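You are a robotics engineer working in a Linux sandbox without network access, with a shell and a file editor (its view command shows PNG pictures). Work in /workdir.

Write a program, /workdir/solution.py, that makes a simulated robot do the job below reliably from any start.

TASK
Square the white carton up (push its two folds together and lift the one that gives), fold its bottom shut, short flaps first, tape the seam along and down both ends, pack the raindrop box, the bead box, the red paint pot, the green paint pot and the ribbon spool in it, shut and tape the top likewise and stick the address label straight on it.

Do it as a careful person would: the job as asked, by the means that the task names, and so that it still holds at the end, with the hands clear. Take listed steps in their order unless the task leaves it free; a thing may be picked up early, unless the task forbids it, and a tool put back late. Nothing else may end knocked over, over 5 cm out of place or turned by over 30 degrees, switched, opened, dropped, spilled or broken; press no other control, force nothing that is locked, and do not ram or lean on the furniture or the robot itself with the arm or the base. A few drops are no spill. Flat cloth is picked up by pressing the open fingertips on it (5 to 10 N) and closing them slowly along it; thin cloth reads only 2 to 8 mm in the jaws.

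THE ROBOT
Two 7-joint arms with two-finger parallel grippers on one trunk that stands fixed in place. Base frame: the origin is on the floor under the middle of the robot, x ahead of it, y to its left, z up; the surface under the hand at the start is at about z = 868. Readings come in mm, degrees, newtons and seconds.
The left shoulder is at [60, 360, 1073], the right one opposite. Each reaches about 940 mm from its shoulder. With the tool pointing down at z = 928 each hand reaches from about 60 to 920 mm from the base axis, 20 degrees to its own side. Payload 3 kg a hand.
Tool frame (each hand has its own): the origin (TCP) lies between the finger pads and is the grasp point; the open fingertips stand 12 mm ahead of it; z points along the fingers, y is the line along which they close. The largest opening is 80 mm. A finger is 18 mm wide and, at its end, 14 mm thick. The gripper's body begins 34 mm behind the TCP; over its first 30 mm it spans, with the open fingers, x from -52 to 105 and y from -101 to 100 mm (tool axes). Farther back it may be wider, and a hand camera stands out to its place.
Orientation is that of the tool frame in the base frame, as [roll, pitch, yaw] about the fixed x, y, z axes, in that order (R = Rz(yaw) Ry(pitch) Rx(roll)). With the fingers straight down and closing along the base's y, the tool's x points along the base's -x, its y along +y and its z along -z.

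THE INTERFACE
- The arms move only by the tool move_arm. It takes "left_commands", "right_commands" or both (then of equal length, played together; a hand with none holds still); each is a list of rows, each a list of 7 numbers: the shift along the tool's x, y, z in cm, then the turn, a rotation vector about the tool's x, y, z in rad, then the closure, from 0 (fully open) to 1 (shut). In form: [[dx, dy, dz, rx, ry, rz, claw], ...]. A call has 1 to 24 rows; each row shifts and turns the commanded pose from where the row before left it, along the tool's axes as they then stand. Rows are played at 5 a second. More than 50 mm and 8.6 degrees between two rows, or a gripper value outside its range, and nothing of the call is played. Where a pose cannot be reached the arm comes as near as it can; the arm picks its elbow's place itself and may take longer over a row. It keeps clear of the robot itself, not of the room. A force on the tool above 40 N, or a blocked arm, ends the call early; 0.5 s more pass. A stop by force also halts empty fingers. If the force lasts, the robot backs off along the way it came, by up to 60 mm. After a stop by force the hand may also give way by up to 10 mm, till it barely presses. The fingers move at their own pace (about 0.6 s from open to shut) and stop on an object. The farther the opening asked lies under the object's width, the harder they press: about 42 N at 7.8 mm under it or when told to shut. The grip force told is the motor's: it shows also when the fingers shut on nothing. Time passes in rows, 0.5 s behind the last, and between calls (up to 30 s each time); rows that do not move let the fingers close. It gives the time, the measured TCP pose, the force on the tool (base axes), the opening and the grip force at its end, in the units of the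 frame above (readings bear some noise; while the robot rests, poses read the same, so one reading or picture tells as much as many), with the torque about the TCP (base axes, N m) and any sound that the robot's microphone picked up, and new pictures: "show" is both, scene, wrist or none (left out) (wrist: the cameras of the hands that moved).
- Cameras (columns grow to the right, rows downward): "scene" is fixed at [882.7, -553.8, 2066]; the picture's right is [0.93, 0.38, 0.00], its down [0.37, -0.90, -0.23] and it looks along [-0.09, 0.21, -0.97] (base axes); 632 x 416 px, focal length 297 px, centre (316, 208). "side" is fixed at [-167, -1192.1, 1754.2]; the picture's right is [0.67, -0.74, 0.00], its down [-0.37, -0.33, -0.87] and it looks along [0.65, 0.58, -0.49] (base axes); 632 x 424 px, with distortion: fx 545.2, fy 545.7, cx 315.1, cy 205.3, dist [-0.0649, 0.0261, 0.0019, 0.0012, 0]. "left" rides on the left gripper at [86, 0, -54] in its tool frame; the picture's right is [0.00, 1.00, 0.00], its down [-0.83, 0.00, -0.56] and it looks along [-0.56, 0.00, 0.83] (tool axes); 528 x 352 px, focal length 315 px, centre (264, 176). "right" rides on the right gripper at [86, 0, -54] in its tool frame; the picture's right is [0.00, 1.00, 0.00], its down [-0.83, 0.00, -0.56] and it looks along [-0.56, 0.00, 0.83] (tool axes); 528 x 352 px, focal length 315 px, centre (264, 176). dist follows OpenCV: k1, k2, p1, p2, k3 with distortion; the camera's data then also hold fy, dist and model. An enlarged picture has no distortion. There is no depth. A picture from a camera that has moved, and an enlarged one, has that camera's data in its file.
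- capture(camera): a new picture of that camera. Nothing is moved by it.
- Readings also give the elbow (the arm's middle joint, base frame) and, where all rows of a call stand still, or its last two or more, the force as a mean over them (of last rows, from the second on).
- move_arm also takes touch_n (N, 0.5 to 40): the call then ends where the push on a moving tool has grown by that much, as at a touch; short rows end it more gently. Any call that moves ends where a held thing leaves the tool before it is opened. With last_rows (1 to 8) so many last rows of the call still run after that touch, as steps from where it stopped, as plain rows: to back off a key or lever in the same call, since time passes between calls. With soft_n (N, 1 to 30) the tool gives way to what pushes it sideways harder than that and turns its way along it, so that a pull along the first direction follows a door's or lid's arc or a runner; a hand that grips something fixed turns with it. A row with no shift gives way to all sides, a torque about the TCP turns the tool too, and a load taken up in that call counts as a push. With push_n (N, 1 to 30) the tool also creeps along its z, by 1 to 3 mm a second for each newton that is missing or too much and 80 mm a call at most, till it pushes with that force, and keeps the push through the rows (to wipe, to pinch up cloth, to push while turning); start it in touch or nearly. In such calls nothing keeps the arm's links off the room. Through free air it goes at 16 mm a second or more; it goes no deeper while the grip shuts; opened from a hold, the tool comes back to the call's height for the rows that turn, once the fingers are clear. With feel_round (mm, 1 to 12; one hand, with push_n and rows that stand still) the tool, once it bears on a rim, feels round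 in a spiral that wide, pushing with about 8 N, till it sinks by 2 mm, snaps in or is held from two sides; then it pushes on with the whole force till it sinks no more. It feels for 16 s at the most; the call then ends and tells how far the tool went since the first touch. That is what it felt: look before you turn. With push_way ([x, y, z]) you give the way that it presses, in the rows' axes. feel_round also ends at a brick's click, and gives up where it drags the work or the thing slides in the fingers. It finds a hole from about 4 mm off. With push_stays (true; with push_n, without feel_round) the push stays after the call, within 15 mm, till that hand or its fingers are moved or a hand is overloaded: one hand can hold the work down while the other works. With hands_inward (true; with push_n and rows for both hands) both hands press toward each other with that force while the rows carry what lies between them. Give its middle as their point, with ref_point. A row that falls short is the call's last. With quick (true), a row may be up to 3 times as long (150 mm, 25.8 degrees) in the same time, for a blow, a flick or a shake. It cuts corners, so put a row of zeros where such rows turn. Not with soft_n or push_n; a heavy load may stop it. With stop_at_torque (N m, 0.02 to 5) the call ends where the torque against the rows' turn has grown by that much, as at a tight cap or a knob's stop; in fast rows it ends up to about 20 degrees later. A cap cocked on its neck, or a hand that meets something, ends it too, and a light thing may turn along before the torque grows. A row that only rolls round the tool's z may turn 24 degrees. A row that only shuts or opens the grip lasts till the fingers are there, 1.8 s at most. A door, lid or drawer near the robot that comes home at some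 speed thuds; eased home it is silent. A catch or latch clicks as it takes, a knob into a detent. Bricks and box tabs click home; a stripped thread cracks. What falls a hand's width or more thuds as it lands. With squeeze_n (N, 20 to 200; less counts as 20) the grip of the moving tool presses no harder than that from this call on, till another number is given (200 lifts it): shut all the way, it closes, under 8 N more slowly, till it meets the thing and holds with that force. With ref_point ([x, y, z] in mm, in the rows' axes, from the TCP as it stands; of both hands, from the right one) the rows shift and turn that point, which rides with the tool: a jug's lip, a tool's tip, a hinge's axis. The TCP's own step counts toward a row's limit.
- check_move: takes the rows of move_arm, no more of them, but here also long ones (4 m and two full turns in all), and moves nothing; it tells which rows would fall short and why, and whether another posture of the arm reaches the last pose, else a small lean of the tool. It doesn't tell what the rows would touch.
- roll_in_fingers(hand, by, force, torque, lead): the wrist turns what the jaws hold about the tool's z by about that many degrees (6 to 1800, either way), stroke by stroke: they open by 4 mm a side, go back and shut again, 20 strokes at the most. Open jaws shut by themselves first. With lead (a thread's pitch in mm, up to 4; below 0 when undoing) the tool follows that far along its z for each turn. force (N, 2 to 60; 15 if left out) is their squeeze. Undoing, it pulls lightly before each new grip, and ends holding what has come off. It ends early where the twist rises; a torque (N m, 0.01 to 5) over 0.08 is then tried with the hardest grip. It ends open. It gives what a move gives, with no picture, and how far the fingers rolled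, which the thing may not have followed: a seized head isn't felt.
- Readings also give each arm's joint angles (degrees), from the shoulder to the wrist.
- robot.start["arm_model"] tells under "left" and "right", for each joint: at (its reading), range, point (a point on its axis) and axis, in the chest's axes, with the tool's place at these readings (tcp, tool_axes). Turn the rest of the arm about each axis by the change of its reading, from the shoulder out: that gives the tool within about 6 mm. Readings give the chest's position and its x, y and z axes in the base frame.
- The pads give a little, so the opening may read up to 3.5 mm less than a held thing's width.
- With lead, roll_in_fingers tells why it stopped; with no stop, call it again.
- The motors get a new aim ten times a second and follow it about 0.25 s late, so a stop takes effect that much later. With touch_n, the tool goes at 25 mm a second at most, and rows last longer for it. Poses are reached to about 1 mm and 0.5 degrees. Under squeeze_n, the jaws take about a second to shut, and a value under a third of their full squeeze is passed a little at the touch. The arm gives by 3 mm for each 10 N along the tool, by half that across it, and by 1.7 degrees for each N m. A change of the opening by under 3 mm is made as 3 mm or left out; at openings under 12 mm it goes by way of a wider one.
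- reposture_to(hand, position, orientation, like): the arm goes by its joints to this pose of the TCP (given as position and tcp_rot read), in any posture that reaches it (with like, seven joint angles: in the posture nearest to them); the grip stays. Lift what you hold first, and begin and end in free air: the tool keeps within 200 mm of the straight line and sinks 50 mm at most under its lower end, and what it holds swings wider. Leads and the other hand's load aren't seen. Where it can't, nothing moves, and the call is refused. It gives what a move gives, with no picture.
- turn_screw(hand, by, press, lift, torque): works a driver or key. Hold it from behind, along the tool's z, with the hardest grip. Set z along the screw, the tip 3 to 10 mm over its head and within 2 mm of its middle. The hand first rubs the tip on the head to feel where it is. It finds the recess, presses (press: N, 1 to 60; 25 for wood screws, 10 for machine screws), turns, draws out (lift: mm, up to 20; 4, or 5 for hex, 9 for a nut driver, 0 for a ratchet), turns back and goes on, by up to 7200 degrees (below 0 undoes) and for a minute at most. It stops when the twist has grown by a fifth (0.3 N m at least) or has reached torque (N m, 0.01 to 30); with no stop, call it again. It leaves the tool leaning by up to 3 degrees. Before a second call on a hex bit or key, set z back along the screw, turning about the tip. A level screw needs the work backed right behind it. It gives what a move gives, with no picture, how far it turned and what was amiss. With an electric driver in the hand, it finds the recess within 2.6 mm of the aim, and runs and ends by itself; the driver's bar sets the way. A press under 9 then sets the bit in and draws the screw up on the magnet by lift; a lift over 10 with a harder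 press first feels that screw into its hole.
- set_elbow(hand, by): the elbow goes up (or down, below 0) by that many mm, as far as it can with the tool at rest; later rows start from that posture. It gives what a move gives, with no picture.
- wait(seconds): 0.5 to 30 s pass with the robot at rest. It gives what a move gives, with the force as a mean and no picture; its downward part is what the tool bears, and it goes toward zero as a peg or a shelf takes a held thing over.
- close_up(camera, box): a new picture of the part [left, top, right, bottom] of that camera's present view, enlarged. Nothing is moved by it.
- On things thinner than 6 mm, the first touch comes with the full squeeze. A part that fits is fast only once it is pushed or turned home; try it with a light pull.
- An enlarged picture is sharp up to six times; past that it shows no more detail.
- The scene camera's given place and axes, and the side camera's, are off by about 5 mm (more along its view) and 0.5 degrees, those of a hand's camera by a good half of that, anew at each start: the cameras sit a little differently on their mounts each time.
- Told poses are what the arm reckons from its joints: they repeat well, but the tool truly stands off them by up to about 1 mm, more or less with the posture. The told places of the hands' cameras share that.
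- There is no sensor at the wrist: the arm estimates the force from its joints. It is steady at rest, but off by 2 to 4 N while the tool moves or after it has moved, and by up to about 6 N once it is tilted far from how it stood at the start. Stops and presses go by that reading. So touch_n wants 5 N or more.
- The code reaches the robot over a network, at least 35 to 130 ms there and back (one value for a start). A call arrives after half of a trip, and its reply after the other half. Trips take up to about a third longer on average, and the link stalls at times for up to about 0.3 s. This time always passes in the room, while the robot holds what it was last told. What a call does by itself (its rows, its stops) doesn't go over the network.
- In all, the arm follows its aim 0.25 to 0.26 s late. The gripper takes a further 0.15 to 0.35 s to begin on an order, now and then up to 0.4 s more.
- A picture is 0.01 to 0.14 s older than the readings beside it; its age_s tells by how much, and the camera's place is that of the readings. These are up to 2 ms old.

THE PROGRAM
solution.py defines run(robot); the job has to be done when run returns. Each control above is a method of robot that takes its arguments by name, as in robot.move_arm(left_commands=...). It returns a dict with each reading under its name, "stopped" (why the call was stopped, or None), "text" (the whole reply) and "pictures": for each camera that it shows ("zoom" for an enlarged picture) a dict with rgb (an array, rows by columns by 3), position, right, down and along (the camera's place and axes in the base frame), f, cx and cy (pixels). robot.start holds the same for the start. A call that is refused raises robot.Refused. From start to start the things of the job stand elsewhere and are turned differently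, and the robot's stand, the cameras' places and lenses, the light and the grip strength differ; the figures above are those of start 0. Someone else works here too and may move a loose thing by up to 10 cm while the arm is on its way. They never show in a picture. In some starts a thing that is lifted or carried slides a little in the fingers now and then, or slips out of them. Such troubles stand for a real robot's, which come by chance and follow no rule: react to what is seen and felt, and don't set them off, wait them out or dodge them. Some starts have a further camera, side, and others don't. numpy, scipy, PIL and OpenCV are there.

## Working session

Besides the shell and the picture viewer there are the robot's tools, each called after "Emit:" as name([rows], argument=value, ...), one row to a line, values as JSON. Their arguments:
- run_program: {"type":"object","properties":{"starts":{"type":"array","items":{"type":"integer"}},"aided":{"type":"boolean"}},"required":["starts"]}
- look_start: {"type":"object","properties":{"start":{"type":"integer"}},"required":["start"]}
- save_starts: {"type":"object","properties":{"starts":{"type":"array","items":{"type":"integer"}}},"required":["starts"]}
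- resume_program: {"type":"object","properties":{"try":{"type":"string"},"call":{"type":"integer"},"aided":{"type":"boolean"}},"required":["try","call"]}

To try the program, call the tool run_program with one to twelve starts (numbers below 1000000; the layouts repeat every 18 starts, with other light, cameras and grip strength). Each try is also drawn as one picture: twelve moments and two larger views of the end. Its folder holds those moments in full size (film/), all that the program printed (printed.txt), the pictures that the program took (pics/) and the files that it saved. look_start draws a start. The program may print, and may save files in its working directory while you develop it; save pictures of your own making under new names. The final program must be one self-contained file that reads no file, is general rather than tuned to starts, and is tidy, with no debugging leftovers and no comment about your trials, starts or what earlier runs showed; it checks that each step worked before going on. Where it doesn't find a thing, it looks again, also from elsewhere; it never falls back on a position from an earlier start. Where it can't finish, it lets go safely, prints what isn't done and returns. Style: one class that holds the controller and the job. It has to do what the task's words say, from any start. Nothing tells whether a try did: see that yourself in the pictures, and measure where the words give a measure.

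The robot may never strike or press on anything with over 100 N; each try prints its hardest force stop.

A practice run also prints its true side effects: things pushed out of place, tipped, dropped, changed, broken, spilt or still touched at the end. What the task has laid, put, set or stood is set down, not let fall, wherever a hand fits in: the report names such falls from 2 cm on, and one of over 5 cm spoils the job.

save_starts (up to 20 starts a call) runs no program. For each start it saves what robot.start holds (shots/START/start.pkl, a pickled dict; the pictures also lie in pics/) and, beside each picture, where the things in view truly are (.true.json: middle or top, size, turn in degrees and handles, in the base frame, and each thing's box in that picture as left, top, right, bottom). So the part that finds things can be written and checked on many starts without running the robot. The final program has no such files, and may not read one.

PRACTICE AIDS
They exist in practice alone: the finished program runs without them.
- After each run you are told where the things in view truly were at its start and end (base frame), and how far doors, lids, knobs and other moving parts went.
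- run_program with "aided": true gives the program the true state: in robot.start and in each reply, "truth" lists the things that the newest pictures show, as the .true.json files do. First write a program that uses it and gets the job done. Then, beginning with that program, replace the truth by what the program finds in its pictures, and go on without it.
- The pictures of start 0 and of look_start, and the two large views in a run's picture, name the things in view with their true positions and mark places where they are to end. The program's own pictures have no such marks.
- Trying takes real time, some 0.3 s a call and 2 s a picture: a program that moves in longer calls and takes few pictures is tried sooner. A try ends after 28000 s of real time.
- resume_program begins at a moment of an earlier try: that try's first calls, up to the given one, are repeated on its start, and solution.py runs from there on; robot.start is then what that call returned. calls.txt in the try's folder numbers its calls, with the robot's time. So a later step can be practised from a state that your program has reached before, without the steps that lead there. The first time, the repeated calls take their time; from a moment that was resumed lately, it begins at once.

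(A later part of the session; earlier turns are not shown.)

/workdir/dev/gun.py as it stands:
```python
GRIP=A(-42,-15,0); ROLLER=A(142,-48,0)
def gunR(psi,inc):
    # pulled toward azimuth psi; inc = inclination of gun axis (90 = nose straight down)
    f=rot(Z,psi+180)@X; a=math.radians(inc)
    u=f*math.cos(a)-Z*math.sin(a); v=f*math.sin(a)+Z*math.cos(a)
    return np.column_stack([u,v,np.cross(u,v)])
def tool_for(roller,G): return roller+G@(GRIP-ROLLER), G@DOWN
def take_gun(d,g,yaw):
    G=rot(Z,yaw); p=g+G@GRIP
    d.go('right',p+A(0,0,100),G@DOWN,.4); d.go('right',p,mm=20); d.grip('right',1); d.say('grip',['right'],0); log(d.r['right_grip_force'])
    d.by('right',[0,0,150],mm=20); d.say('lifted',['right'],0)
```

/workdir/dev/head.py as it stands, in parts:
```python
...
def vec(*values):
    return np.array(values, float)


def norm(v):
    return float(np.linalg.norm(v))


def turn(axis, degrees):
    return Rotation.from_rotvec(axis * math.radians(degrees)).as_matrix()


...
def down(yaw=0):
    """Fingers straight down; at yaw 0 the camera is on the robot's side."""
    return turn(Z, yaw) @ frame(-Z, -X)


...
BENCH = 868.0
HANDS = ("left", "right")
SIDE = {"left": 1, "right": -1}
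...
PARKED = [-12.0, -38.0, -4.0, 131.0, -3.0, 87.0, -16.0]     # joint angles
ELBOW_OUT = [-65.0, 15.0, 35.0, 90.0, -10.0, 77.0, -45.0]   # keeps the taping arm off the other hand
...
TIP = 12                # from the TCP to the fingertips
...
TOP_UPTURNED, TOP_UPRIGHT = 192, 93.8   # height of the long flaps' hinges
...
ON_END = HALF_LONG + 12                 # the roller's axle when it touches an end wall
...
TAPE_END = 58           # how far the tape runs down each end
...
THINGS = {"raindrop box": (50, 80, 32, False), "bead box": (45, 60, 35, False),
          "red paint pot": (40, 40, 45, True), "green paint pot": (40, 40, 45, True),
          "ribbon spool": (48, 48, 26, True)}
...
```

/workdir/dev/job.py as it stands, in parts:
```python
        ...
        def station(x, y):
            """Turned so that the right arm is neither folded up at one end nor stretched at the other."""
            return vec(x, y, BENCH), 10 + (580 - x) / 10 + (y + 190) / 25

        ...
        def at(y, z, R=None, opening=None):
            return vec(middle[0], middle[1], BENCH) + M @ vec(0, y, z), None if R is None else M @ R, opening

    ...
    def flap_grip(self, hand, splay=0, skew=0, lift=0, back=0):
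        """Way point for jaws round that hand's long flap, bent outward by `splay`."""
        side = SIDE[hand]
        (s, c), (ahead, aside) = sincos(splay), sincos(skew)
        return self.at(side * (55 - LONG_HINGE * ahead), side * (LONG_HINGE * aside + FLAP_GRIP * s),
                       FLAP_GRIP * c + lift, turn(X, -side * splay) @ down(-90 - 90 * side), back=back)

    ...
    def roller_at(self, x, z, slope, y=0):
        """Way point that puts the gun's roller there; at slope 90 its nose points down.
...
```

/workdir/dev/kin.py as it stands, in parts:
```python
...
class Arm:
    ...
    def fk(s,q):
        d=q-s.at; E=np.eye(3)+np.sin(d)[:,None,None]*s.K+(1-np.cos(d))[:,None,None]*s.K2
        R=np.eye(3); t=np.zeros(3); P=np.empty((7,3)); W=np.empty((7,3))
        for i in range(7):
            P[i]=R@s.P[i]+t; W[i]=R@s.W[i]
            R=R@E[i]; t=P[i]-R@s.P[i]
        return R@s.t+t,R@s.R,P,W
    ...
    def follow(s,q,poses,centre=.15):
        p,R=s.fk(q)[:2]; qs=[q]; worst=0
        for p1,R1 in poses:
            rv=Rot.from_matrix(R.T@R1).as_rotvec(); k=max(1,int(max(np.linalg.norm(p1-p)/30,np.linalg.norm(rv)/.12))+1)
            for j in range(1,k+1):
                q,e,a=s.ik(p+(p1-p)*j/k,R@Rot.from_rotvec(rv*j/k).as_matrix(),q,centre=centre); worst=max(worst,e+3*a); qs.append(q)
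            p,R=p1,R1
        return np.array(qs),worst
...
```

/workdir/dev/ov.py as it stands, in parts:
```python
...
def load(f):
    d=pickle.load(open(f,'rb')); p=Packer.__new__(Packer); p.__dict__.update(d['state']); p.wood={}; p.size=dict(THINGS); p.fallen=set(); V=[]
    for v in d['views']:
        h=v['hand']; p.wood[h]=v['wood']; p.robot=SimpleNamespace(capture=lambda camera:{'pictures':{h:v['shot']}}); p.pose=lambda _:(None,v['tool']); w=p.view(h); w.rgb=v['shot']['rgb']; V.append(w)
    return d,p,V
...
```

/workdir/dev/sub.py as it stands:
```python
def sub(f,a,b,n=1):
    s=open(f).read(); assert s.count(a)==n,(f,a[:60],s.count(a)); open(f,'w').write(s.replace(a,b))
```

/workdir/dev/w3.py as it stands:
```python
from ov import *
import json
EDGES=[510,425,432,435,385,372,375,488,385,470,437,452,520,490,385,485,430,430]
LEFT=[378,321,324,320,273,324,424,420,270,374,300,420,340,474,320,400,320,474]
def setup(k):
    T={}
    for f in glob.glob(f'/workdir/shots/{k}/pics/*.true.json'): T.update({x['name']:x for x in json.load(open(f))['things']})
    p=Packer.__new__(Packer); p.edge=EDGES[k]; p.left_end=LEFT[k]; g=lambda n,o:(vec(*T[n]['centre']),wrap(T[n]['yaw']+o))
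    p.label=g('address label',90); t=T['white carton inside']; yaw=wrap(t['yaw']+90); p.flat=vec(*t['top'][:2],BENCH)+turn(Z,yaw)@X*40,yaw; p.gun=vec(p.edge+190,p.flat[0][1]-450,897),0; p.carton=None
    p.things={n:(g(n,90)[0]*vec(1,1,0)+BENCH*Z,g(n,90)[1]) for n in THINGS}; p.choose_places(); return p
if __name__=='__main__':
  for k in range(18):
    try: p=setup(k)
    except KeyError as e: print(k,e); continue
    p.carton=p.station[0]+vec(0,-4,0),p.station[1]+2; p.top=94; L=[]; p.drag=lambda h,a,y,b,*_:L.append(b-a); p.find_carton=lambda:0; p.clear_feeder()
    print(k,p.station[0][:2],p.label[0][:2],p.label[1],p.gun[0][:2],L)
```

View /workdir/pics/s.png

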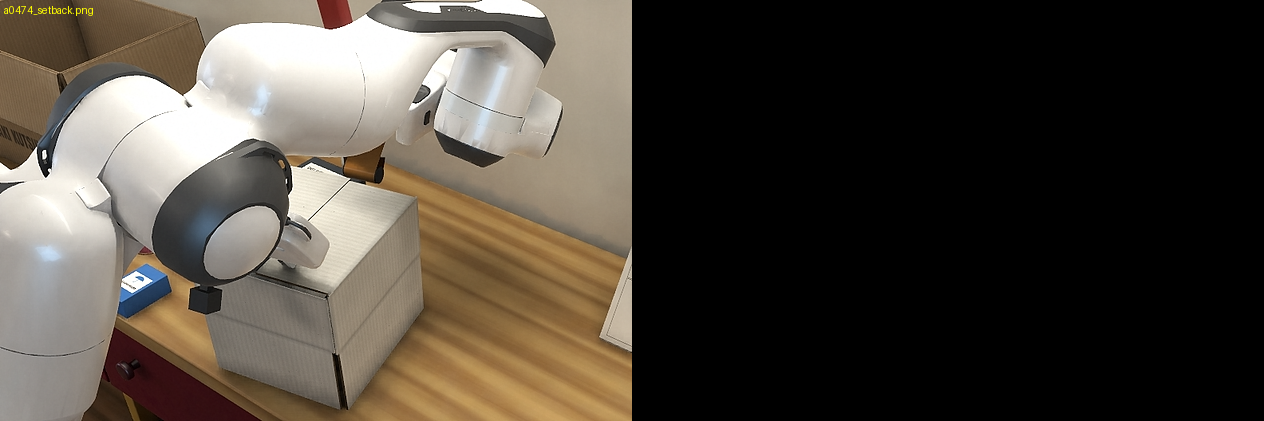

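```bash
cd /workdir/dev; cat g4.py g6.py; grep -h "roll_tape" ../runs/081_start41/log.txt | cut -c1-130; grep -h -E "reposture" ../runs/081_start41/log.txt | grep -v park | cut -c1-130; python3 -c "
import pickle;st=pickle.load(open('../shots/8/start.pkl','rb'));print(st['arm_model']['right'])"
```

```text
import kin,pickle,numpy as np
arm=kin.Arm(pickle.load(open('/workdir/shots/8/start.pkl','rb')),'right')
def seg(p,a,b):
    t=np.clip((p-a)@(b-a)/((b-a)@(b-a)),0,1); return np.linalg.norm(p-a-t*(b-a))
np.set_printoptions(precision=0,suppress=True)
for n,q in (('19a',[-29,-28,6,158,62,130,-22]),('19b',[-28,-10,9,157,54,119,-38]),('20b',[-54,-11,35,155,56,123,-40]),('28a',[-43,-28,20,156,63,136,-26]),('28b',[-52,-12,33,157,55,123,-41]),('32a',[-52,-24,25,151,57,140,-30]),('32b',[-54,-12,32,156,52,124,-41]),('34a',[-52,-26,20,153,51,142,-33]),('34b',[-55,-12,28,157,47,126,-42]),('34b0',[-55,-14,28,156,48,128,-39])):
    t0,M,J,_=arm.fk(np.radians(q)); h=t0+M@np.array([108,0,29.])
    print(n,t0,h,round(seg(h,J[0],J[2])),round(seg(h,J[3],J[4])),J[0],J[1],J[2], round(np.hypot(h[0]-60,h[1]+360)))
import kin,pickle
from w3 import *
arm=kin.Arm(pickle.load(open('/workdir/shots/8/start.pkl','rb')),'right')
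p=setup(1)
for st in ((546,-225,12),(530,-265,12),(546,-135,16),(642,-115,7)):
  for top in (TOP_UPTURNED,TOP_UPRIGHT):
    p.carton=vec(*st[:2],BENCH),st[2]; p.top=top
    q=np.radians([-30,48,36,85,72,96,56]); w=p.roller_at(ON_END+10,-TAPE_END,90); q=arm.ik(w[0],w[1],q)[0]; o=''
    for x in (-20,-55,-108):
        w=p.roller_at(x,12,86); q0=arm.follow(q,[w[:2]],centre=0)[0][-1]; d=np.degrees(q0); like=d+vec(1,0,-1,0,0,0,0)*(-8-d[0])
        q1=arm.ik(w[0],w[1],np.radians(like))[0]; dev=arm.fk((q0+q1)/2)[0]-w[0]
        n=arm.follow(q1,[p.roller_at(-108,12,86)[:2],p.roller_at(-ON_END-9,-4,27)[:2]],centre=0)[0][-1]
        o+=f' | {x} q{d[:3].astype(int)}->{np.degrees(q1[:3]).astype(int)} dev{dev.round().astype(int)} near{np.degrees(n[:3]).astype(int)}'
    print(st,int(top),o)
468 attempt.roll_tape R[ 390 -501 1033] F[-1 -1 -1] w22 q[-40  16   1 116  27 122 -18] e[ 190 -469 1352] | C[ 520  -97 1014] y-166
474 attempt.roll_tape R[ 651 -169 1265] F[ 0 -1 -6] w22 q[-19  24  20  91  87 110  50] e[ 257 -400 1330] | C[ 520  -97 1014] y-166
476 attempt.roll_tape R[ 706 -156 1179] F[ 0  0 -4] w22 q[-16  36  19  85  86 103  63] e[ 307 -402 1283] | C[ 520  -96 1014] y-166
476 roll_tape.roll_on_end R[ 708 -155 1180] F[ 0  0 -6] w22 | C[ 520  -97 1014] y-166 t90 lw88 bb90 lb90 fb90 rb90
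484 roll_tape.roll_on_end R[ 685 -160 1238] F[ 5 -1 -7] w24 heard=rip | C[ 519  -97 1015] y-166 t90 lw88 bb90 lb90 fb90 rb90
486 attempt.roll_tape R[ 662 -166 1261] F[1 0 0] w22 q[-23  24  25  93  88 105  64] e[ 256 -405 1330] heard=rip | C[ 520  -97 1014
487 roll_tape.feel R[ 662 -166 1262] F[ 1 -2  4] w22 | C[ 520  -97 1014] y-166 t90 lw88 bb90 lb90 fb90 rb90
488 roll_tape.feel R[ 662 -165 1262] F[ 1 -2  6] w22 | C[ 520  -97 1014] y-166 t90 lw88 bb90 lb90 fb90 rb90
489 roll_tape.feel R[ 662 -166 1262] F[ 2 -1  9] w22 | C[ 520  -97 1014] y-166 t90 lw88 bb90 lb90 fb90 rb90
490 roll_tape.roll_on_top R[ 657 -166 1261] F[3 0 9] w22 heard=rip | C[ 520  -97 1014] y-166 t90 lw88 bb90 lb90 fb90 rb90
491 roll_tape.roll_on_top R[ 640 -171 1262] F[2 1 6] w22 | C[ 520  -97 1014] y-166 t90 lw88 bb90 lb90 fb90 rb90
492 roll_tape.roll_on_top R[ 611 -178 1262] F[4 0 6] w22 heard=rip | C[ 520  -97 1014] y-166 t90 lw88 bb90 lb90 fb90 rb90
493 roll_tape.roll_on_top R[ 578 -187 1262] F[ 2 -1  4] w22 heard=rip | C[ 520  -97 1014] y-166 t90 lw88 bb90 lb90 fb90 rb90
495 roll_tape.roll_on_top R[ 538 -197 1262] F[2 0 4] w22 heard=rip | C[ 520  -97 1014] y-166 t90 lw88 bb90 lb90 fb90 rb90
496 attempt.roll_tape L[ 454 -219 1080] F[ 1  1 -1] w44 q[ 38  26  30  88 -45  69  96] e[ 194  202 1325] | C[ 520  -96 1014] y-166
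498 attempt.roll_tape L[ 522 -120 1079] F[0 1 7] w0 q[ 11  10  36 118  51  20  15] e[ 169  289 1373] heard=rip | C[ 520  -96 1014]
499 roll_tape.feel L[ 522 -120 1079] F[0 1 8] w0 | C[ 520  -96 1014] y-166 t90 lw88 bb90 lb90 fb90 rb90
500 roll_tape.feel L[ 522 -120 1079] F[-1  1 10] w0 | C[ 520  -96 1014] y-166 t90 lw88 bb90 lb90 fb90 rb90
501 roll_tape.feel L[ 522 -120 1079] F[-1  1 14] w0 | C[ 520  -96 1014] y-166 t90 lw88 bb90 lb90 fb90 rb90
502 roll_tape.feel L[ 522 -120 1078] F[-1  1 16] w0 | C[ 520  -96 1014] y-166 t90 lw88 bb90 lb90 fb90 rb90
502 roll_tape.feel L[ 522 -120 1078] F[-2  1 18] w0 | C[ 520  -96 1014] y-166 t90 lw88 bb90 lb90 fb90 rb90
503 roll_tape.feel L[ 522 -120 1077] F[-2  1 22] w0 | C[ 520  -96 1014] y-166 t90 lw88 bb90 lb90 fb90 rb90
504 roll_tape.feel L[ 522 -120 1077] F[-2  1 24] w0 | C[ 520  -96 1014] y-166 t90 lw88 bb90 lb90 fb90 rb90
505 roll_tape.feel L[ 522 -120 1077] F[-2  1 26] w0 | C[ 520  -96 1014] y-166 t90 lw88 bb90 lb90 fb90 rb90
506 roll_tape.roll_on_top R[ 535 -198 1261] F[2 0 5] w22 | C[ 520  -97 1014] y-166 t90 lw88 bb90 lb90 fb90 rb90
507 roll_tape.roll_on_top R[ 505 -206 1261] F[2 2 2] w22 heard=rip | C[ 520  -97 1014] y-166 t90 lw88 bb90 lb90 fb90 rb90
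508 roll_tape.roll_on_top R[ 476 -213 1261] F[4 0 5] w22 heard=rip | C[ 520  -97 1014] y-166 t90 lw88 bb90 lb90 fb90 rb90
509 roll_tape.roll_on_top R[ 453 -219 1261] F[ 2 -1  1] w22 heard=rip | C[ 520  -96 1014] y-166 t90 lw88 bb90 lb90 fb90 rb90
510 attempt.roll_tape R[ 443 -221 1265] F[ 0 -1 -6] w22 q[-31 -13  17 136  89 125  55] e[  75 -340 1399] | C[ 520  -97 1014] y-166
517 attempt.roll_tape R[ 263 -268 1172] F[ 1 -1 -6] w22 q[-34 -27   7 155  55 136 -24] e[   6 -311 1391] | C[ 520  -96 1014] y-166
517 attempt.roll_tape R[ 262 -269 1166] F[ 1 -1 -4] w22 q[-33 -26   7 155  54 136 -26] e[   9 -313 1392] | C[ 520  -96 1014] y-166
518 roll_tape.roll_on_end R[ 261 -268 1154] F[ 1  0 -5] w22 | C[ 520  -96 1014] y-166 t90 lw88 bb90 lb90 fb90 rb90
527 roll_tape.roll_on_end R[ 283 -262 1112] F[-6  1 -4] w24 heard=rip | C[ 520  -96 1014] y-166 t90 lw88 bb90 lb90 fb90 rb90
530 attempt.roll_tape R[ 319 -253 1161] F[ 1 -1 -6] w24 q[-32 -17  10 151  63 131  -2] e[  55 -339 1399] | C[ 520  -96 1014] y-166
532 attempt.roll_tape R[ 305 -257 1201] F[ 2  0 -8] w22 q[-37 -27  10 156  72 136  33] e[  11 -304 1391] heard=snap | C[ 520  -96 
1210 attempt.roll_tape R[ 390 -502 1034] F[0 1 0] w22 q[-41  17   1 116  27 123 -18] e[ 190 -471 1351] | C[511 -99 915] y15 t90 bt
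1214 attempt.roll_tape R[ 648 -168 1167] F[-1 -1 -6] w22 q[-20  30  21  95  81 109  40] e[ 284 -411 1305] | C[511 -99 915] y15 t90
1216 attempt.roll_tape R[ 702 -154 1083] F[-1  0 -5] w22 q[-16  44  20  85  81 103  55] e[ 333 -410 1245] | C[511 -99 915] y15 t90
1217 roll_tape.roll_on_end R[ 705 -153 1082] F[-2  0 -4] w22 | C[511 -99 915] y15 t90 bt90 lt90 ft90 lw88 bb90 lb90 fb90 rb90 rt89
1223 roll_tape.roll_on_end R[ 684 -158 1140] F[ 4  1 -7] w23 heard=rip | C[511 -99 915] y15 t90 bt90 lt90 ft90 lw88 bb90 lb90 fb90
1226 attempt.roll_tape R[ 659 -166 1163] F[ 0 -2 -5] w22 q[-20  30  22  95  83 106  54] e[ 284 -411 1305] | C[511 -99 915] y15 t90
1226 roll_tape.feel R[ 659 -165 1162] F[ 0 -1 -4] w22 | C[511 -99 915] y15 t90 bt90 lt90 ft90 lw88 bb90 lb90 fb90 rb90 rt89
1227 roll_tape.feel R[ 658 -165 1161] F[ 0 -1 -3] w22 | C[511 -99 915] y15 t90 bt90 lt90 ft90 lw88 bb90 lb90 fb90 rb90 rt89
1228 roll_tape.feel R[ 658 -165 1161] F[ 0 -2  2] w22 heard=rip | C[511 -99 915] y15 t90 bt90 lt90 ft90 lw88 bb90 lb90 fb90 rb90 r
1229 roll_tape.feel R[ 658 -165 1161] F[ 0 -1  4] w22 | C[511 -99 915] y15 t90 bt90 lt90 ft90 lw88 bb90 lb90 fb90 rb90 rt89
1230 roll_tape.roll_on_top R[ 654 -166 1161] F[1 1 4] w22 | C[511 -99 915] y15 t90 bt90 lt90 ft90 lw88 bb90 lb90 fb90 rb90 rt89
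1230 roll_tape.roll_on_top R[ 637 -170 1161] F[2 1 3] w22 heard=rip | C[511 -99 915] y15 t90 bt90 lt90 ft90 lw88 bb90 lb90 fb90 rb
1232 roll_tape.roll_on_top R[ 608 -178 1161] F[1 0 4] w22 heard=rip | C[511 -99 915] y15 t90 bt90 lt90 ft90 lw88 bb90 lb90 fb90 rb
1233 roll_tape.roll_on_top R[ 574 -187 1161] F[2 0 3] w22 heard=rip | C[511 -99 915] y15 t90 bt90 lt90 ft90 lw88 bb90 lb90 fb90 rb
1235 roll_tape.roll_on_top R[ 536 -198 1161] F[3 1 5] w22 heard=rip | C[511 -99 915] y15 t90 bt90 lt90 ft90 lw88 bb90 lb90 fb90 rb
1236 attempt.roll_tape L[ 452 -219  981] F[ 1  1 -2] w46 q[ 40  31  26  93 -50  61 104] e[ 211  185 1304] | C[511 -99 915] y15 t90
1238 attempt.roll_tape L[ 520 -118  980] F[ 2  1 11] w0 q[-14  34  59 126  -4  -1  50] e[ 283  342 1311] heard=rip | C[ 512 -100  
1239 roll_tape.feel L[ 520 -118  979] F[ 0  4 15] w0 | C[ 512 -100  915] y15 t90 bt90 lt90 ft90 lw88 bb90 lb90 fb90 rb90 rt90
1240 roll_tape.feel L[ 520 -118  979] F[ 0  4 17] w0 | C[ 512 -100  915] y15 t90 bt90 lt90 ft90 lw88 bb90 lb90 fb90 rb90 rt90
1241 roll_tape.feel L[ 520 -118  979] F[-1  5 19] w0 | C[ 512 -100  915] y15 t90 bt90 lt90 ft90 lw88 bb90 lb90 fb90 rb90 rt90
1242 roll_tape.feel L[ 520 -118  978] F[-1  5 21] w0 | C[ 512 -100  915] y15 t90 bt90 lt90 ft90 lw88 bb90 lb90 fb90 rb90 rt90
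1242 roll_tape.feel L[ 520 -118  978] F[-2  5 26] w0 | C[ 512 -100  915] y15 t90 bt90 lt90 ft90 lw88 bb90 lb90 fb90 rb90 rt90
1243 roll_tape.feel L[ 520 -118  978] F[-2  6 28] w0 | C[ 512 -100  915] y15 t90 bt90 lt90 ft90 lw88 bb90 lb90 fb90 rb90 rt90
1244 roll_tape.feel L[ 520 -118  978] F[-2  6 30] w0 | C[ 512 -100  915] y15 t90 bt90 lt90 ft90 lw88 bb90 lb90 fb90 rb90 rt90
1245 roll_tape.roll_on_top R[ 531 -199 1161] F[1 0 2] w22 | C[ 512 -100  915] y15 t90 bt90 lt90 ft90 lw88 bb90 lb90 fb90 rb90 rt90
1246 roll_tape.roll_on_top R[ 502 -207 1161] F[ 1 -1  1] w22 heard=rip | C[ 512 -100  915] y15 t90 bt90 lt90 ft90 lw88 bb90 lb90 f
1248 roll_tape.roll_on_top R[ 473 -215 1161] F[2 2 5] w22 heard=rip | C[ 512 -100  915] y15 t90 bt90 lt90 ft90 lw88 bb90 lb90 fb90
1249 roll_tape.roll_on_top R[ 450 -221 1161] F[1 1 2] w22 heard=rip | C[ 512 -100  915] y15 t90 bt90 lt90 ft90 lw88 bb90 lb90 fb90
1250 attempt.roll_tape R[ 440 -224 1164] F[ 1 -1 -6] w22 q[-30  -2  16 138  79 121  40] e[ 127 -371 1393] | C[ 512 -100  915] y15 
1256 attempt.roll_tape R[ 261 -272 1068] F[ 1 -2 -4] w22 q[-13 -11 -10 158  45 120 -38] e[  72 -378 1399] | C[ 512 -100  915] y15 
1257 roll_tape.roll_on_end R[ 260 -272 1056] F[ 0  0 -5] w22 | C[ 512 -100  915] y15 t90 bt90 lt90 ft90 lw88 bb90 lb90 fb90 rb90 r
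1265 roll_tape.roll_on_end R[ 281 -265 1015] F[-7 -1 -3] w24 heard=rip, snap, rip | C[ 512 -100  915] y15 t90 bt90 lt90 ft90 lw88 
1269 attempt.roll_tape R[ 318 -256 1063] F[-2 -1 -7] w24 q[-10  -1  -8 151  55 120 -16] e[ 129 -385 1391] | C[ 512 -100  915] y15 
1270 attempt.roll_tape R[ 304 -260 1103] F[ 1 -2 -7] w22 q[-13 -11 -10 158  60 123  18] e[  72 -378 1399] heard=snap | C[ 512 -100
456 take_gun.reposture R[ 501 -649 1124] F[0 0 0] w80 q[-39  -3   6 114  -2  72 -45] e[ 113 -391 1394] | C[ 520  -96 1014] y-166 t
648 swivel.reposture R[ 516 -307 1095] F[ 1 -1 -2] w44 q[-17 -17  22 132   7  63 -13] e[  47 -323 1397] | C[515 -97 915] y14 t90 l
991 swivel.reposture R[ 604 -258 1095] F[-2  0  1] w44 q[105 -24 -86 113 -26  70 -60] e[ 173 -459 1363] | C[ 402 -207  915] y90 t9
1197 take_gun.reposture R[ 503 -650 1125] F[-1  0 -2] w80 q[-40  -3   7 113  -2  72 -46] e[ 116 -393 1393] | C[511 -99 915] y15 t9
1251 swivel.reposture R[ 441 -224 1167] F[ 0  0 -7] w22 q[-10  -3  -2 139  79 120  40] e[ 123 -375 1393] | C[ 512 -100  915] y15 t
{'at': [2.63, -28.1, -2.53, 131.6, -1.26, 76.56, 0.65], 'range': [[-164.0, 164.0], [-99.0, 99.0], [-164.0, 164.0], [6.0, 174.0], [-164.0, 164.0], [-33.0, 179.0], [-209.0, 119.0]], 'point': [[60.0, -360.0, 0.0], [60.0, -360.0, 0.0], [-88.7, -366.8, 278.8], [-15.9, -367.1, 317.6], [376.8, -364.2, 308.0], [376.8, -364.2, 308.0], [464.6, -363.2, 200.9]], 'axis': [[0.0, 0.0, 1.0], [-0.0459, 0.9989, 0.0], [-0.4705, -0.0216, 0.8821], [-0.0069, 0.9998, 0.0208], [0.9722, 0.0116, -0.2337], [-0.012, 0.9999, -0.0006], [-0.0014, -0.0006, -1.0]], 'slides': [False, False, False, False, False, False, False], 'tcp': [464.5, -363.3, 100.9], 'tool_axes': [[-1.0, -0.0007, 0.0014], [-0.0007, 1.0, -0.0006], [-0.0014, -0.0006, -1.0]]}
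```

```bash
cd /workdir/dev; cat > cap.py <<'E'
import kin,pickle,numpy as np
st=pickle.load(open('/workdir/shots/8/start.pkl','rb'))
ARM={h:kin.Arm(st,h) for h in('left','right')}
def caps(h,q):
    t,M,P,W=ARM[h].fk(np.radians(q)); z=M[:,2]; y=M[:,1]; x=M[:,0]
    return {'l2':(P[1]-60*W[1],P[1]+60*W[1],60),'l3':(P[2]-70*W[2],P[2]-220*W[2],60),'l4':(P[3]-60*W[3],P[3]+60*W[3],60),'l5':(P[4]-210*W[4],P[4]-330*W[4],60),
     'l5s':(P[4]-200*W[4]+80*W[5],P[4]+80*W[5],30),'l6':(P[4]-10*W[5],P[4]+70*W[5],50),'l7':(t-257*z,t-127*z,44),'hand':(t-72*z-70*y,t-72*z+70*y,34),'cam':(t-67*z+60*x,t-67*z+93*x,20)}
T=np.linspace(0,1,9)[:,None]
def dist(a,b):
    p=a[0]+T*(a[1]-a[0]); d=b[1]-b[0]; k=np.clip((p-b[0])@d/(d@d),0,1)[:,None]
    return np.linalg.norm(p-b[0]-k*d,axis=1).min()-a[2]-b[2]
def clear(ql,qr,n=1):
    L,R=caps('left',ql),caps('right',qr)
    return sorted((round(dist(a,b)),i,j) for i,a in L.items() for j,b in R.items())[:n]
if __name__=='__main__':
    print(clear([49,38,26,69,-47,77,95],[-36,25,30,95,81,112,53],4))
    print(clear([21,8,25,90,-3,81,-39],[-4,19,24,85,-8,76,-71],4))
    print(clear([38,26,30,88,-45,69,96],[-16,36,19,85,86,103,63],4))
E
python3 cap.py; cat w3.py | head -40
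```

```text
[(-2, 'l7', 'l4'), (5, 'l5', 'l5'), (7, 'l5s', 'l5'), (61, 'l7', 'l5')]
[(-76, 'l5', 'l6'), (-54, 'l5', 'l5s'), (-47, 'l5', 'l7'), (7, 'l5s', 'l6')]
[(-4, 'l7', 'l4'), (-3, 'l5', 'l5'), (-2, 'l5s', 'l5'), (23, 'l5', 'l4')]
from ov import *
import json
EDGES=[510,425,432,435,385,372,375,488,385,470,437,452,520,490,385,485,430,430]
LEFT=[378,321,324,320,273,324,424,420,270,374,300,420,340,474,320,400,320,474]
def setup(k):
    T={}
    for f in glob.glob(f'/workdir/shots/{k}/pics/*.true.json'): T.update({x['name']:x for x in json.load(open(f))['things']})
    p=Packer.__new__(Packer); p.edge=EDGES[k]; p.left_end=LEFT[k]; g=lambda n,o:(vec(*T[n]['centre']),wrap(T[n]['yaw']+o))
    p.label=g('address label',90); t=T['white carton inside']; yaw=wrap(t['yaw']+90); p.flat=vec(*t['top'][:2],BENCH)+turn(Z,yaw)@X*40,yaw; p.gun=vec(p.edge+190,p.flat[0][1]-450,897),0; p.carton=None
    p.things={n:(g(n,90)[0]*vec(1,1,0)+BENCH*Z,g(n,90)[1]) for n in THINGS}; p.choose_places(); return p
if __name__=='__main__':
  for k in range(18):
    try: p=setup(k)
    except KeyError as e: print(k,e); continue
    p.carton=p.station[0]+vec(0,-4,0),p.station[1]+2; p.top=94; L=[]; p.drag=lambda h,a,y,b,*_:L.append(b-a); p.find_carton=lambda:0; p.clear_feeder()
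    print(k,p.station[0][:2],p.label[0][:2],p.label[1],p.gun[0][:2],L)
```

```bash
cd /workdir/dev; python3 - <<'E'
from cap import *
np.set_printoptions(precision=0,suppress=True)
for h,q in (('left',[21,8,25,90,-3,81,-39]),('right',[-4,19,24,85,-8,76,-71]),('left',[49,38,26,69,-47,77,95]),('right',[-36,25,30,95,81,112,53])):
    t,M,P,W=ARM[h].fk(np.radians(q)); print(h,t,P[3],P[4],W[4]*100,W[5]*100)
print(st['arm_model']['left'])
E
```

```text
left [ 496.  -63. 1205.] [ 158.  285. 1375.] [ 432.    6. 1409.] [-69.  72.  13.] [72. 69. -1.]
right [ 696. -179. 1141.] [ 236. -339. 1347.] [ 608. -211. 1345.] [ 91.  34. -21.] [-35.  94.  -0.]
left [ 445. -287. 1081.] [ 199.  145. 1276.] [ 329. -225. 1263.] [-27.  93.  23.] [86. 12. 50.]
right [ 644. -254. 1245.] [ 245. -443. 1329.] [ 623. -477. 1231.] [ 90.  -4. -44.] [ 44. -10.  89.]
{'at': [21.6, -8.03, 5.25, 115.91, 0.77, 72.01, 26.57], 'range': [[-164.0, 164.0], [-99.0, 99.0], [-164.0, 164.0], [6.0, 174.0], [-164.0, 164.0], [-33.0, 179.0], [-209.0, 119.0]], 'point': [[60.0, 360.0, 0.0], [60.0, 360.0, 0.0], [18.9, 376.3, 312.9], [91.8, 339.3, 324.4], [440.8, 163.6, 284.8], [440.8, 163.6, 284.8], [519.7, 124.1, 178.0]], 'axis': [[0.0, 0.0, -1.0], [0.3681, 0.9298, 0.0], [0.1299, -0.0514, -0.9902], [0.4508, 0.8925, 0.0128], [-0.8511, 0.4255, 0.3074], [0.4472, 0.8944, 0.0], [-0.0013, 0.0006, 1.0]], 'slides': [False, False, False, False, False, False, False], 'tcp': [519.8, 124.1, 78.0], 'tool_axes': [[-1.0, -0.0001, -0.0013], [-0.0001, 1.0, -0.0006], [0.0013, -0.0006, -1.0]]}
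```

```bash
cd /workdir/dev; python3 - <<'E'
from sub import sub
sub('cap.py',"z=M[:,2]; y","W=W*(np.array([-1,1,-1,1,-1,1,-1])[:,None] if h=='left' else 1); z=M[:,2]; y")
sub('w3.py',"p.carton=None\n","p.carton=None; p.size=dict(THINGS); p.fallen=set()\n")
E
python3 cap.py
cat > g7.py <<'E'
from cap import *
from w3 import *
p=setup(1); AL,AR=ARM['left'],ARM['right']
ST=sorted({(*setup(k).station[0][:2].astype(int),round(setup(k).station[1])) for k in range(18) if k not in(99,)})
for st in ST:
  o=''
  for top in (TOP_UPTURNED,TOP_UPRIGHT):
    p.carton=vec(*st[:2],BENCH),st[2]+1; p.top=top
    qr=AR.ik(*p.roller_at(ON_END+10,26,72)[:2],np.radians([-28,25,25,95,81,112,53]))[0]
    QR=np.degrees(AR.follow(qr,[p.roller_at(*a)[:2] for a in((ON_END+10,-TAPE_END,90),(ON_END,20,86),(-20,12,86))],centre=0)[0])
    for yaw in (0,-15,-25,-35):
        w=p.at(-85,0,4,turn(Z,yaw)@turn(Y,-30)@down(),back=TIP)
        ql=np.degrees(AL.follow(np.radians([6,17,23,76,-6,87,29]),[(w[0]+130*Z,w[1]),w[:2]],centre=0)[0][-1])
        c=min((*clear(ql,q)[0],i) for i,q in enumerate(QR)); o+=f' {c[0]}:{c[1]}/{c[2]}'
    o+=' |'
  print(tuple(map(int,st)),o)
E
python3 g7.py
```

```text
[(-2, 'l7', 'l4'), (61, 'l7', 'l5'), (82, 'l6', 'l4'), (100, 'l7', 'l3')]
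[(29, 'l7', 'l5s'), (30, 'hand', 'l6'), (31, 'l7', 'l6'), (43, 'hand', 'l5s')]
[(-4, 'l7', 'l4'), (72, 'l7', 'l5'), (78, 'hand', 'l5'), (82, 'l6', 'l4')]
(530, -265, 12)  -38:l7/l4 -4:l7/l4 20:l7/l4 42:l7/l4 | -5:l7/l4 23:l7/l4 43:l7/l4 62:l7/hand |
(546, -225, 12)  -10:l7/l4 24:l7/l4 47:l7/l4 62:l7/hand | 9:l7/l4 40:l7/l4 57:l7/hand 62:l7/hand |
(546, -200, 13)  2:l7/l4 36:l7/l4 57:l7/hand 62:l7/hand | 18:l7/l4 50:l7/l4 57:l7/hand 62:l7/hand |
(546, -185, 14)  7:l7/l4 41:l7/l4 57:l7/hand 62:l7/hand | 21:l7/l4 52:l7/hand 57:l7/hand 62:l7/hand |
(566, -235, 10)  -4:l7/l4 28:l7/l4 51:l7/l4 62:l7/hand | 5:l7/l4 37:l7/l4 57:l7/hand 62:l7/hand |
(566, -230, 10)  -1:l7/l4 32:l7/l4 54:l7/l4 62:l7/hand | 8:l7/l4 40:l7/l4 57:l7/hand 62:l7/hand |
(574, -195, 10)  22:l7/l4 52:l7/hand 57:l7/hand 62:l7/hand | 26:l7/l4 52:l7/hand 57:l7/hand 62:l7/hand |
(582, -180, 10)  32:l7/l4 52:l7/hand 57:l7/hand 62:l7/hand | 32:l7/l4 52:l7/hand 57:l7/hand 62:l7/hand |
(586, -105, 13)  42:l7/hand 52:l7/hand 57:l7/hand 62:l7/hand | 42:l7/hand 52:l7/hand 57:l7/hand 62:l7/hand |
(590, -170, 10)  39:l7/l4 52:l7/hand 57:l7/hand 62:l7/hand | 36:l7/l4 52:l7/hand 57:l7/hand 62:l7/hand |
(602, -180, 8)  42:l7/hand 52:l7/hand 57:l7/hand 62:l7/hand | 38:l7/l4 52:l7/hand 57:l7/hand 62:l7/hand |
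(602, -145, 10)  42:l7/hand 52:l7/hand 57:l7/hand 62:l7/hand | 42:l7/hand 52:l7/hand 57:l7/hand 62:l7/hand |
(626, -125, 8)  42:l7/hand 52:l7/hand 57:l7/hand 62:l7/hand | 42:l7/hand 52:l7/hand 57:l7/hand 62:l7/hand |
(630, -120, 8)  42:l7/hand 52:l7/hand 57:l7/hand 62:l7/hand | 42:l7/hand 52:l7/hand 57:l7/hand 62:l7/hand |
(634, -100, 8)  42:l7/hand 52:l7/hand 57:l7/hand 62:l7/hand | 42:l7/hand 52:l7/hand 57:l7/hand 62:l7/hand |
(642, -115, 7)  42:l7/hand 52:l7/hand 57:l7/hand 62:l7/hand | 42:l7/hand 52:l7/hand 57:l7/hand 62:l7/hand |
(646, -115, 6)  42:l7/hand 52:l7/hand 57:l7/hand 62:l7/hand | 42:l7/hand 52:l7/hand 57:l7/hand 62:l7/hand |
```

```bash
cd /workdir/dev; cat > g8.py <<'E'
from cap import *
from w3 import *
p=setup(1); AL,AR=ARM['left'],ARM['right']
PL=sorted({(*setup(k).packing[0][:2].astype(int),90) for k in range(18)})+[(505,-269,92),(490,-200,90),(548,-232,90),(646,-118,90)]
home={h:vec(380,480*SIDE[h],1230) for h in HANDS}
def go(h,q,ws): return np.degrees(ARM[h].follow(np.radians(q),ws,centre=0)[0])
posts=[]
for like in (PARKED,[-40,-30,25,125,10,87,-16],ELBOW_OUT):
    q=np.degrees(AR.ik(home['right'],down(),np.radians(like))[0]); posts.append(q); print(q.round(),AR.fk(np.radians(q))[2][3].round())
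for like in ([20,-40,-30,131,-20,87,-16],[45,-48,-48,131,-35,87,-5]):
    q=np.degrees(AR.ik(home['right'],down(),np.radians(like))[0]); posts.append(q); print(q.round(),AR.fk(np.radians(q))[2][3].round())
qL=np.degrees(AL.ik(home['left'],down(),np.radians(PARKED))[0])
for i,st in enumerate(PL):
    p.carton=vec(*st[:2],BENCH),st[2]; p.top=TOP_UPRIGHT if i<len(PL)-4 else TOP_UPTURNED; o=''
    w=p.flap_grip('left',back=68); ql=go('left',qL,[((w[0]+home['left'])/2,down(-45)),w[:2],p.flap_grip('left')[:2]])[-1]
    for q in posts:
        w=p.flap_grip('right',back=68); Q=go('right',q,[w[:2],p.flap_grip('right')[:2]])
        c=min(clear(ql,x)[0] for x in Q); o+=f' | {c[0]}:{c[1]}/{c[2]} q{Q[-1][:3].astype(int)}'
    print(tuple(map(int,st)),o)
E
python3 g8.py
```

```text
[-13. -39.  -5. 131.  -3.  88. -17.] [ -73. -338. 1370.]
[-41. -40.  14. 131.   9.  88. -30.] [ -36. -252. 1366.]
[-64. -46.  28. 130.  20.  92. -43.] [  17. -182. 1344.]
[ 16. -44. -24. 131. -17.  91.  -2.] [ -90. -438. 1353.]
[ 37. -53. -35. 129. -27.  97.  10.] [ -80. -523. 1319.]
(505, -200, 90)  | -7:l7/l5s q[11  4  0] | -1:l7/l5s q[-19   4  30] | 7:l7/l5s q[-49   8  61] | -15:l7/l5s q[ 48   5 -38] | 35:l7/l6 q[114 -22 -97]
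(505, -185, 90)  | -2:l7/l5s q[11  4  0] | 4:l7/l5s q[-18   5  31] | 13:l7/l5s q[-49   9  63] | -11:l7/l5s q[ 48   5 -36] | 34:l7/l6 q[ 117  -21 -100]
(537, -170, 90)  | 0:l7/l5s q[10 10  2] | 14:l7/l5s q[-18  12  33] | 25:l7/l6 q[-44  21  63] | -17:l7/l5s q[ 45  12 -34] | 33:l7/l6 q[ 131  -24 -111]
(542, -165, 90)  | 2:l7/l5s q[10 11  2] | 16:l7/l5s q[-18  13  34] | 27:l7/l6 q[-43  22  63] | -17:l7/l5s q[ 45  13 -33] | 33:l7/l6 q[ 133  -25 -112]
(542, -105, 90)  | 19:l7/l5s q[12 14  7] | 33:l7/l6 q[-16  17  38] | 45:l7/l6 q[-37  28  65] | 0:l7/l5s q[ 45  15 -28] | -36:l7/l5s q[ 73  26 -61]
(544, -160, 90)  | 3:l7/l5s q[10 11  3] | 18:l7/l5s q[-18  14  34] | 28:l7/l6 q[-43  23  63] | -16:l7/l5s q[ 44  13 -33] | 34:l7/l6 q[ 134  -25 -113]
(547, -160, 90)  | 3:l7/l5s q[10 12  3] | 18:l7/l5s q[-18  14  34] | 29:l7/l6 q[-42  24  63] | -17:l7/l5s q[ 44  14 -33] | 34:l7/l6 q[ 135  -26 -113]
(549, -155, 90)  | 5:l7/l5s q[10 12  3] | 20:l7/l5s q[-18  15  34] | 30:l7/l6 q[-42  25  63] | -16:l7/l5s q[ 44  14 -32] | 36:l7/l6 q[ 135  -27 -114]
(564, -140, 90)  | 9:l7/l5s q[10 15  5] | 26:l7/l5s q[-17  19  35] | 38:l7/l6 q[-38  30  62] | -15:l7/l5s q[ 42  18 -30] | 40:l7/l6 q[ 140  -30 -116]
(582, -120, 90)  | 14:l7/l5s q[10 19  6] | 32:l7/l6 q[-15  24  37] | 43:l7/l6 q[-33  35  61] | -13:l7/l5s q[ 41  22 -28] | -48:l7/l5s q[ 63  32 -57]
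(597, -100, 90)  | 19:l7/l5s q[10 23  8] | 35:l7/l6 q[-13  28  38] | 46:l7/l6 q[-29  39  61] | -9:l7/l5s q[ 39  25 -26] | -43:l7/l5s q[ 61  35 -54]
(600, -100, 90)  | 18:l7/l5s q[10 24  8] | 35:l7/l6 q[-13  29  38] | 46:l7/l6 q[-28  39  60] | -9:l7/l5s q[ 39  26 -26] | -43:l7/l5s q[ 60  35 -54]
(602, -95, 90)  | 20:l7/l5s q[10 24  8] | 36:l7/l6 q[-12  29  38] | 47:l7/l6 q[-27  40  60] | -8:l7/l5s q[ 39  26 -25] | -44:l7/l5s q[ 61  37 -55]
(622, -70, 90)  | 25:l7/l5s q[11 30 10] | 38:l7/l6 q[-9 35 38] | 49:l7/l6 q[-21  45  60] | -3:l7/l5s q[ 37  32 -23] | -36:l7/l5s q[ 56  41 -52]
(632, -55, 90)  | 28:l7/l5s q[12 33 10] | 40:l7/l6 q[-7 39 39] | 49:l7/l6 q[-17  48  58] | 1:l7/l5s q[ 36  35 -22] | -29:l7/l5s q[ 54  43 -49]
(505, -269, 92)  | -35:l7/l5s q[ 9 -1 -5] | -38:l7/l5s q[-20  -1  24] | -43:l7/l5s q[-48  -2  51] | -32:l7/l5s q[ 47  -2 -43] | 24:l7/l5s q[ 97 -28 -81]
(490, -200, 90)  | -7:l7/l5s q[11 -2  0] | -11:l7/l5s q[-18  -3  29] | -20:l7/l5s q[-48  -5  57] | -1:l7/l5s q[ 48  -3 -36] | 33:l7/l5s q[ 96 -19 -77]
(548, -232, 90)  | -20:l7/l5s q[ 8  6 -1] | -12:l7/l5s q[-21   7  29] | 0:l7/l5s q[-48  11  60] | -32:l7/l5s q[ 43   7 -38] | 22:l7/l5s q[ 118  -22 -101]
(646, -118, 90)  | 11:l7/l5s q[ 9 31  8] | 29:l7/l5s q[-9 35 38] | 37:l7/l6 q[-20  44  60] | -15:l7/l5s q[ 32  33 -26] | -43:l7/l5s q[ 48  41 -55]
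```

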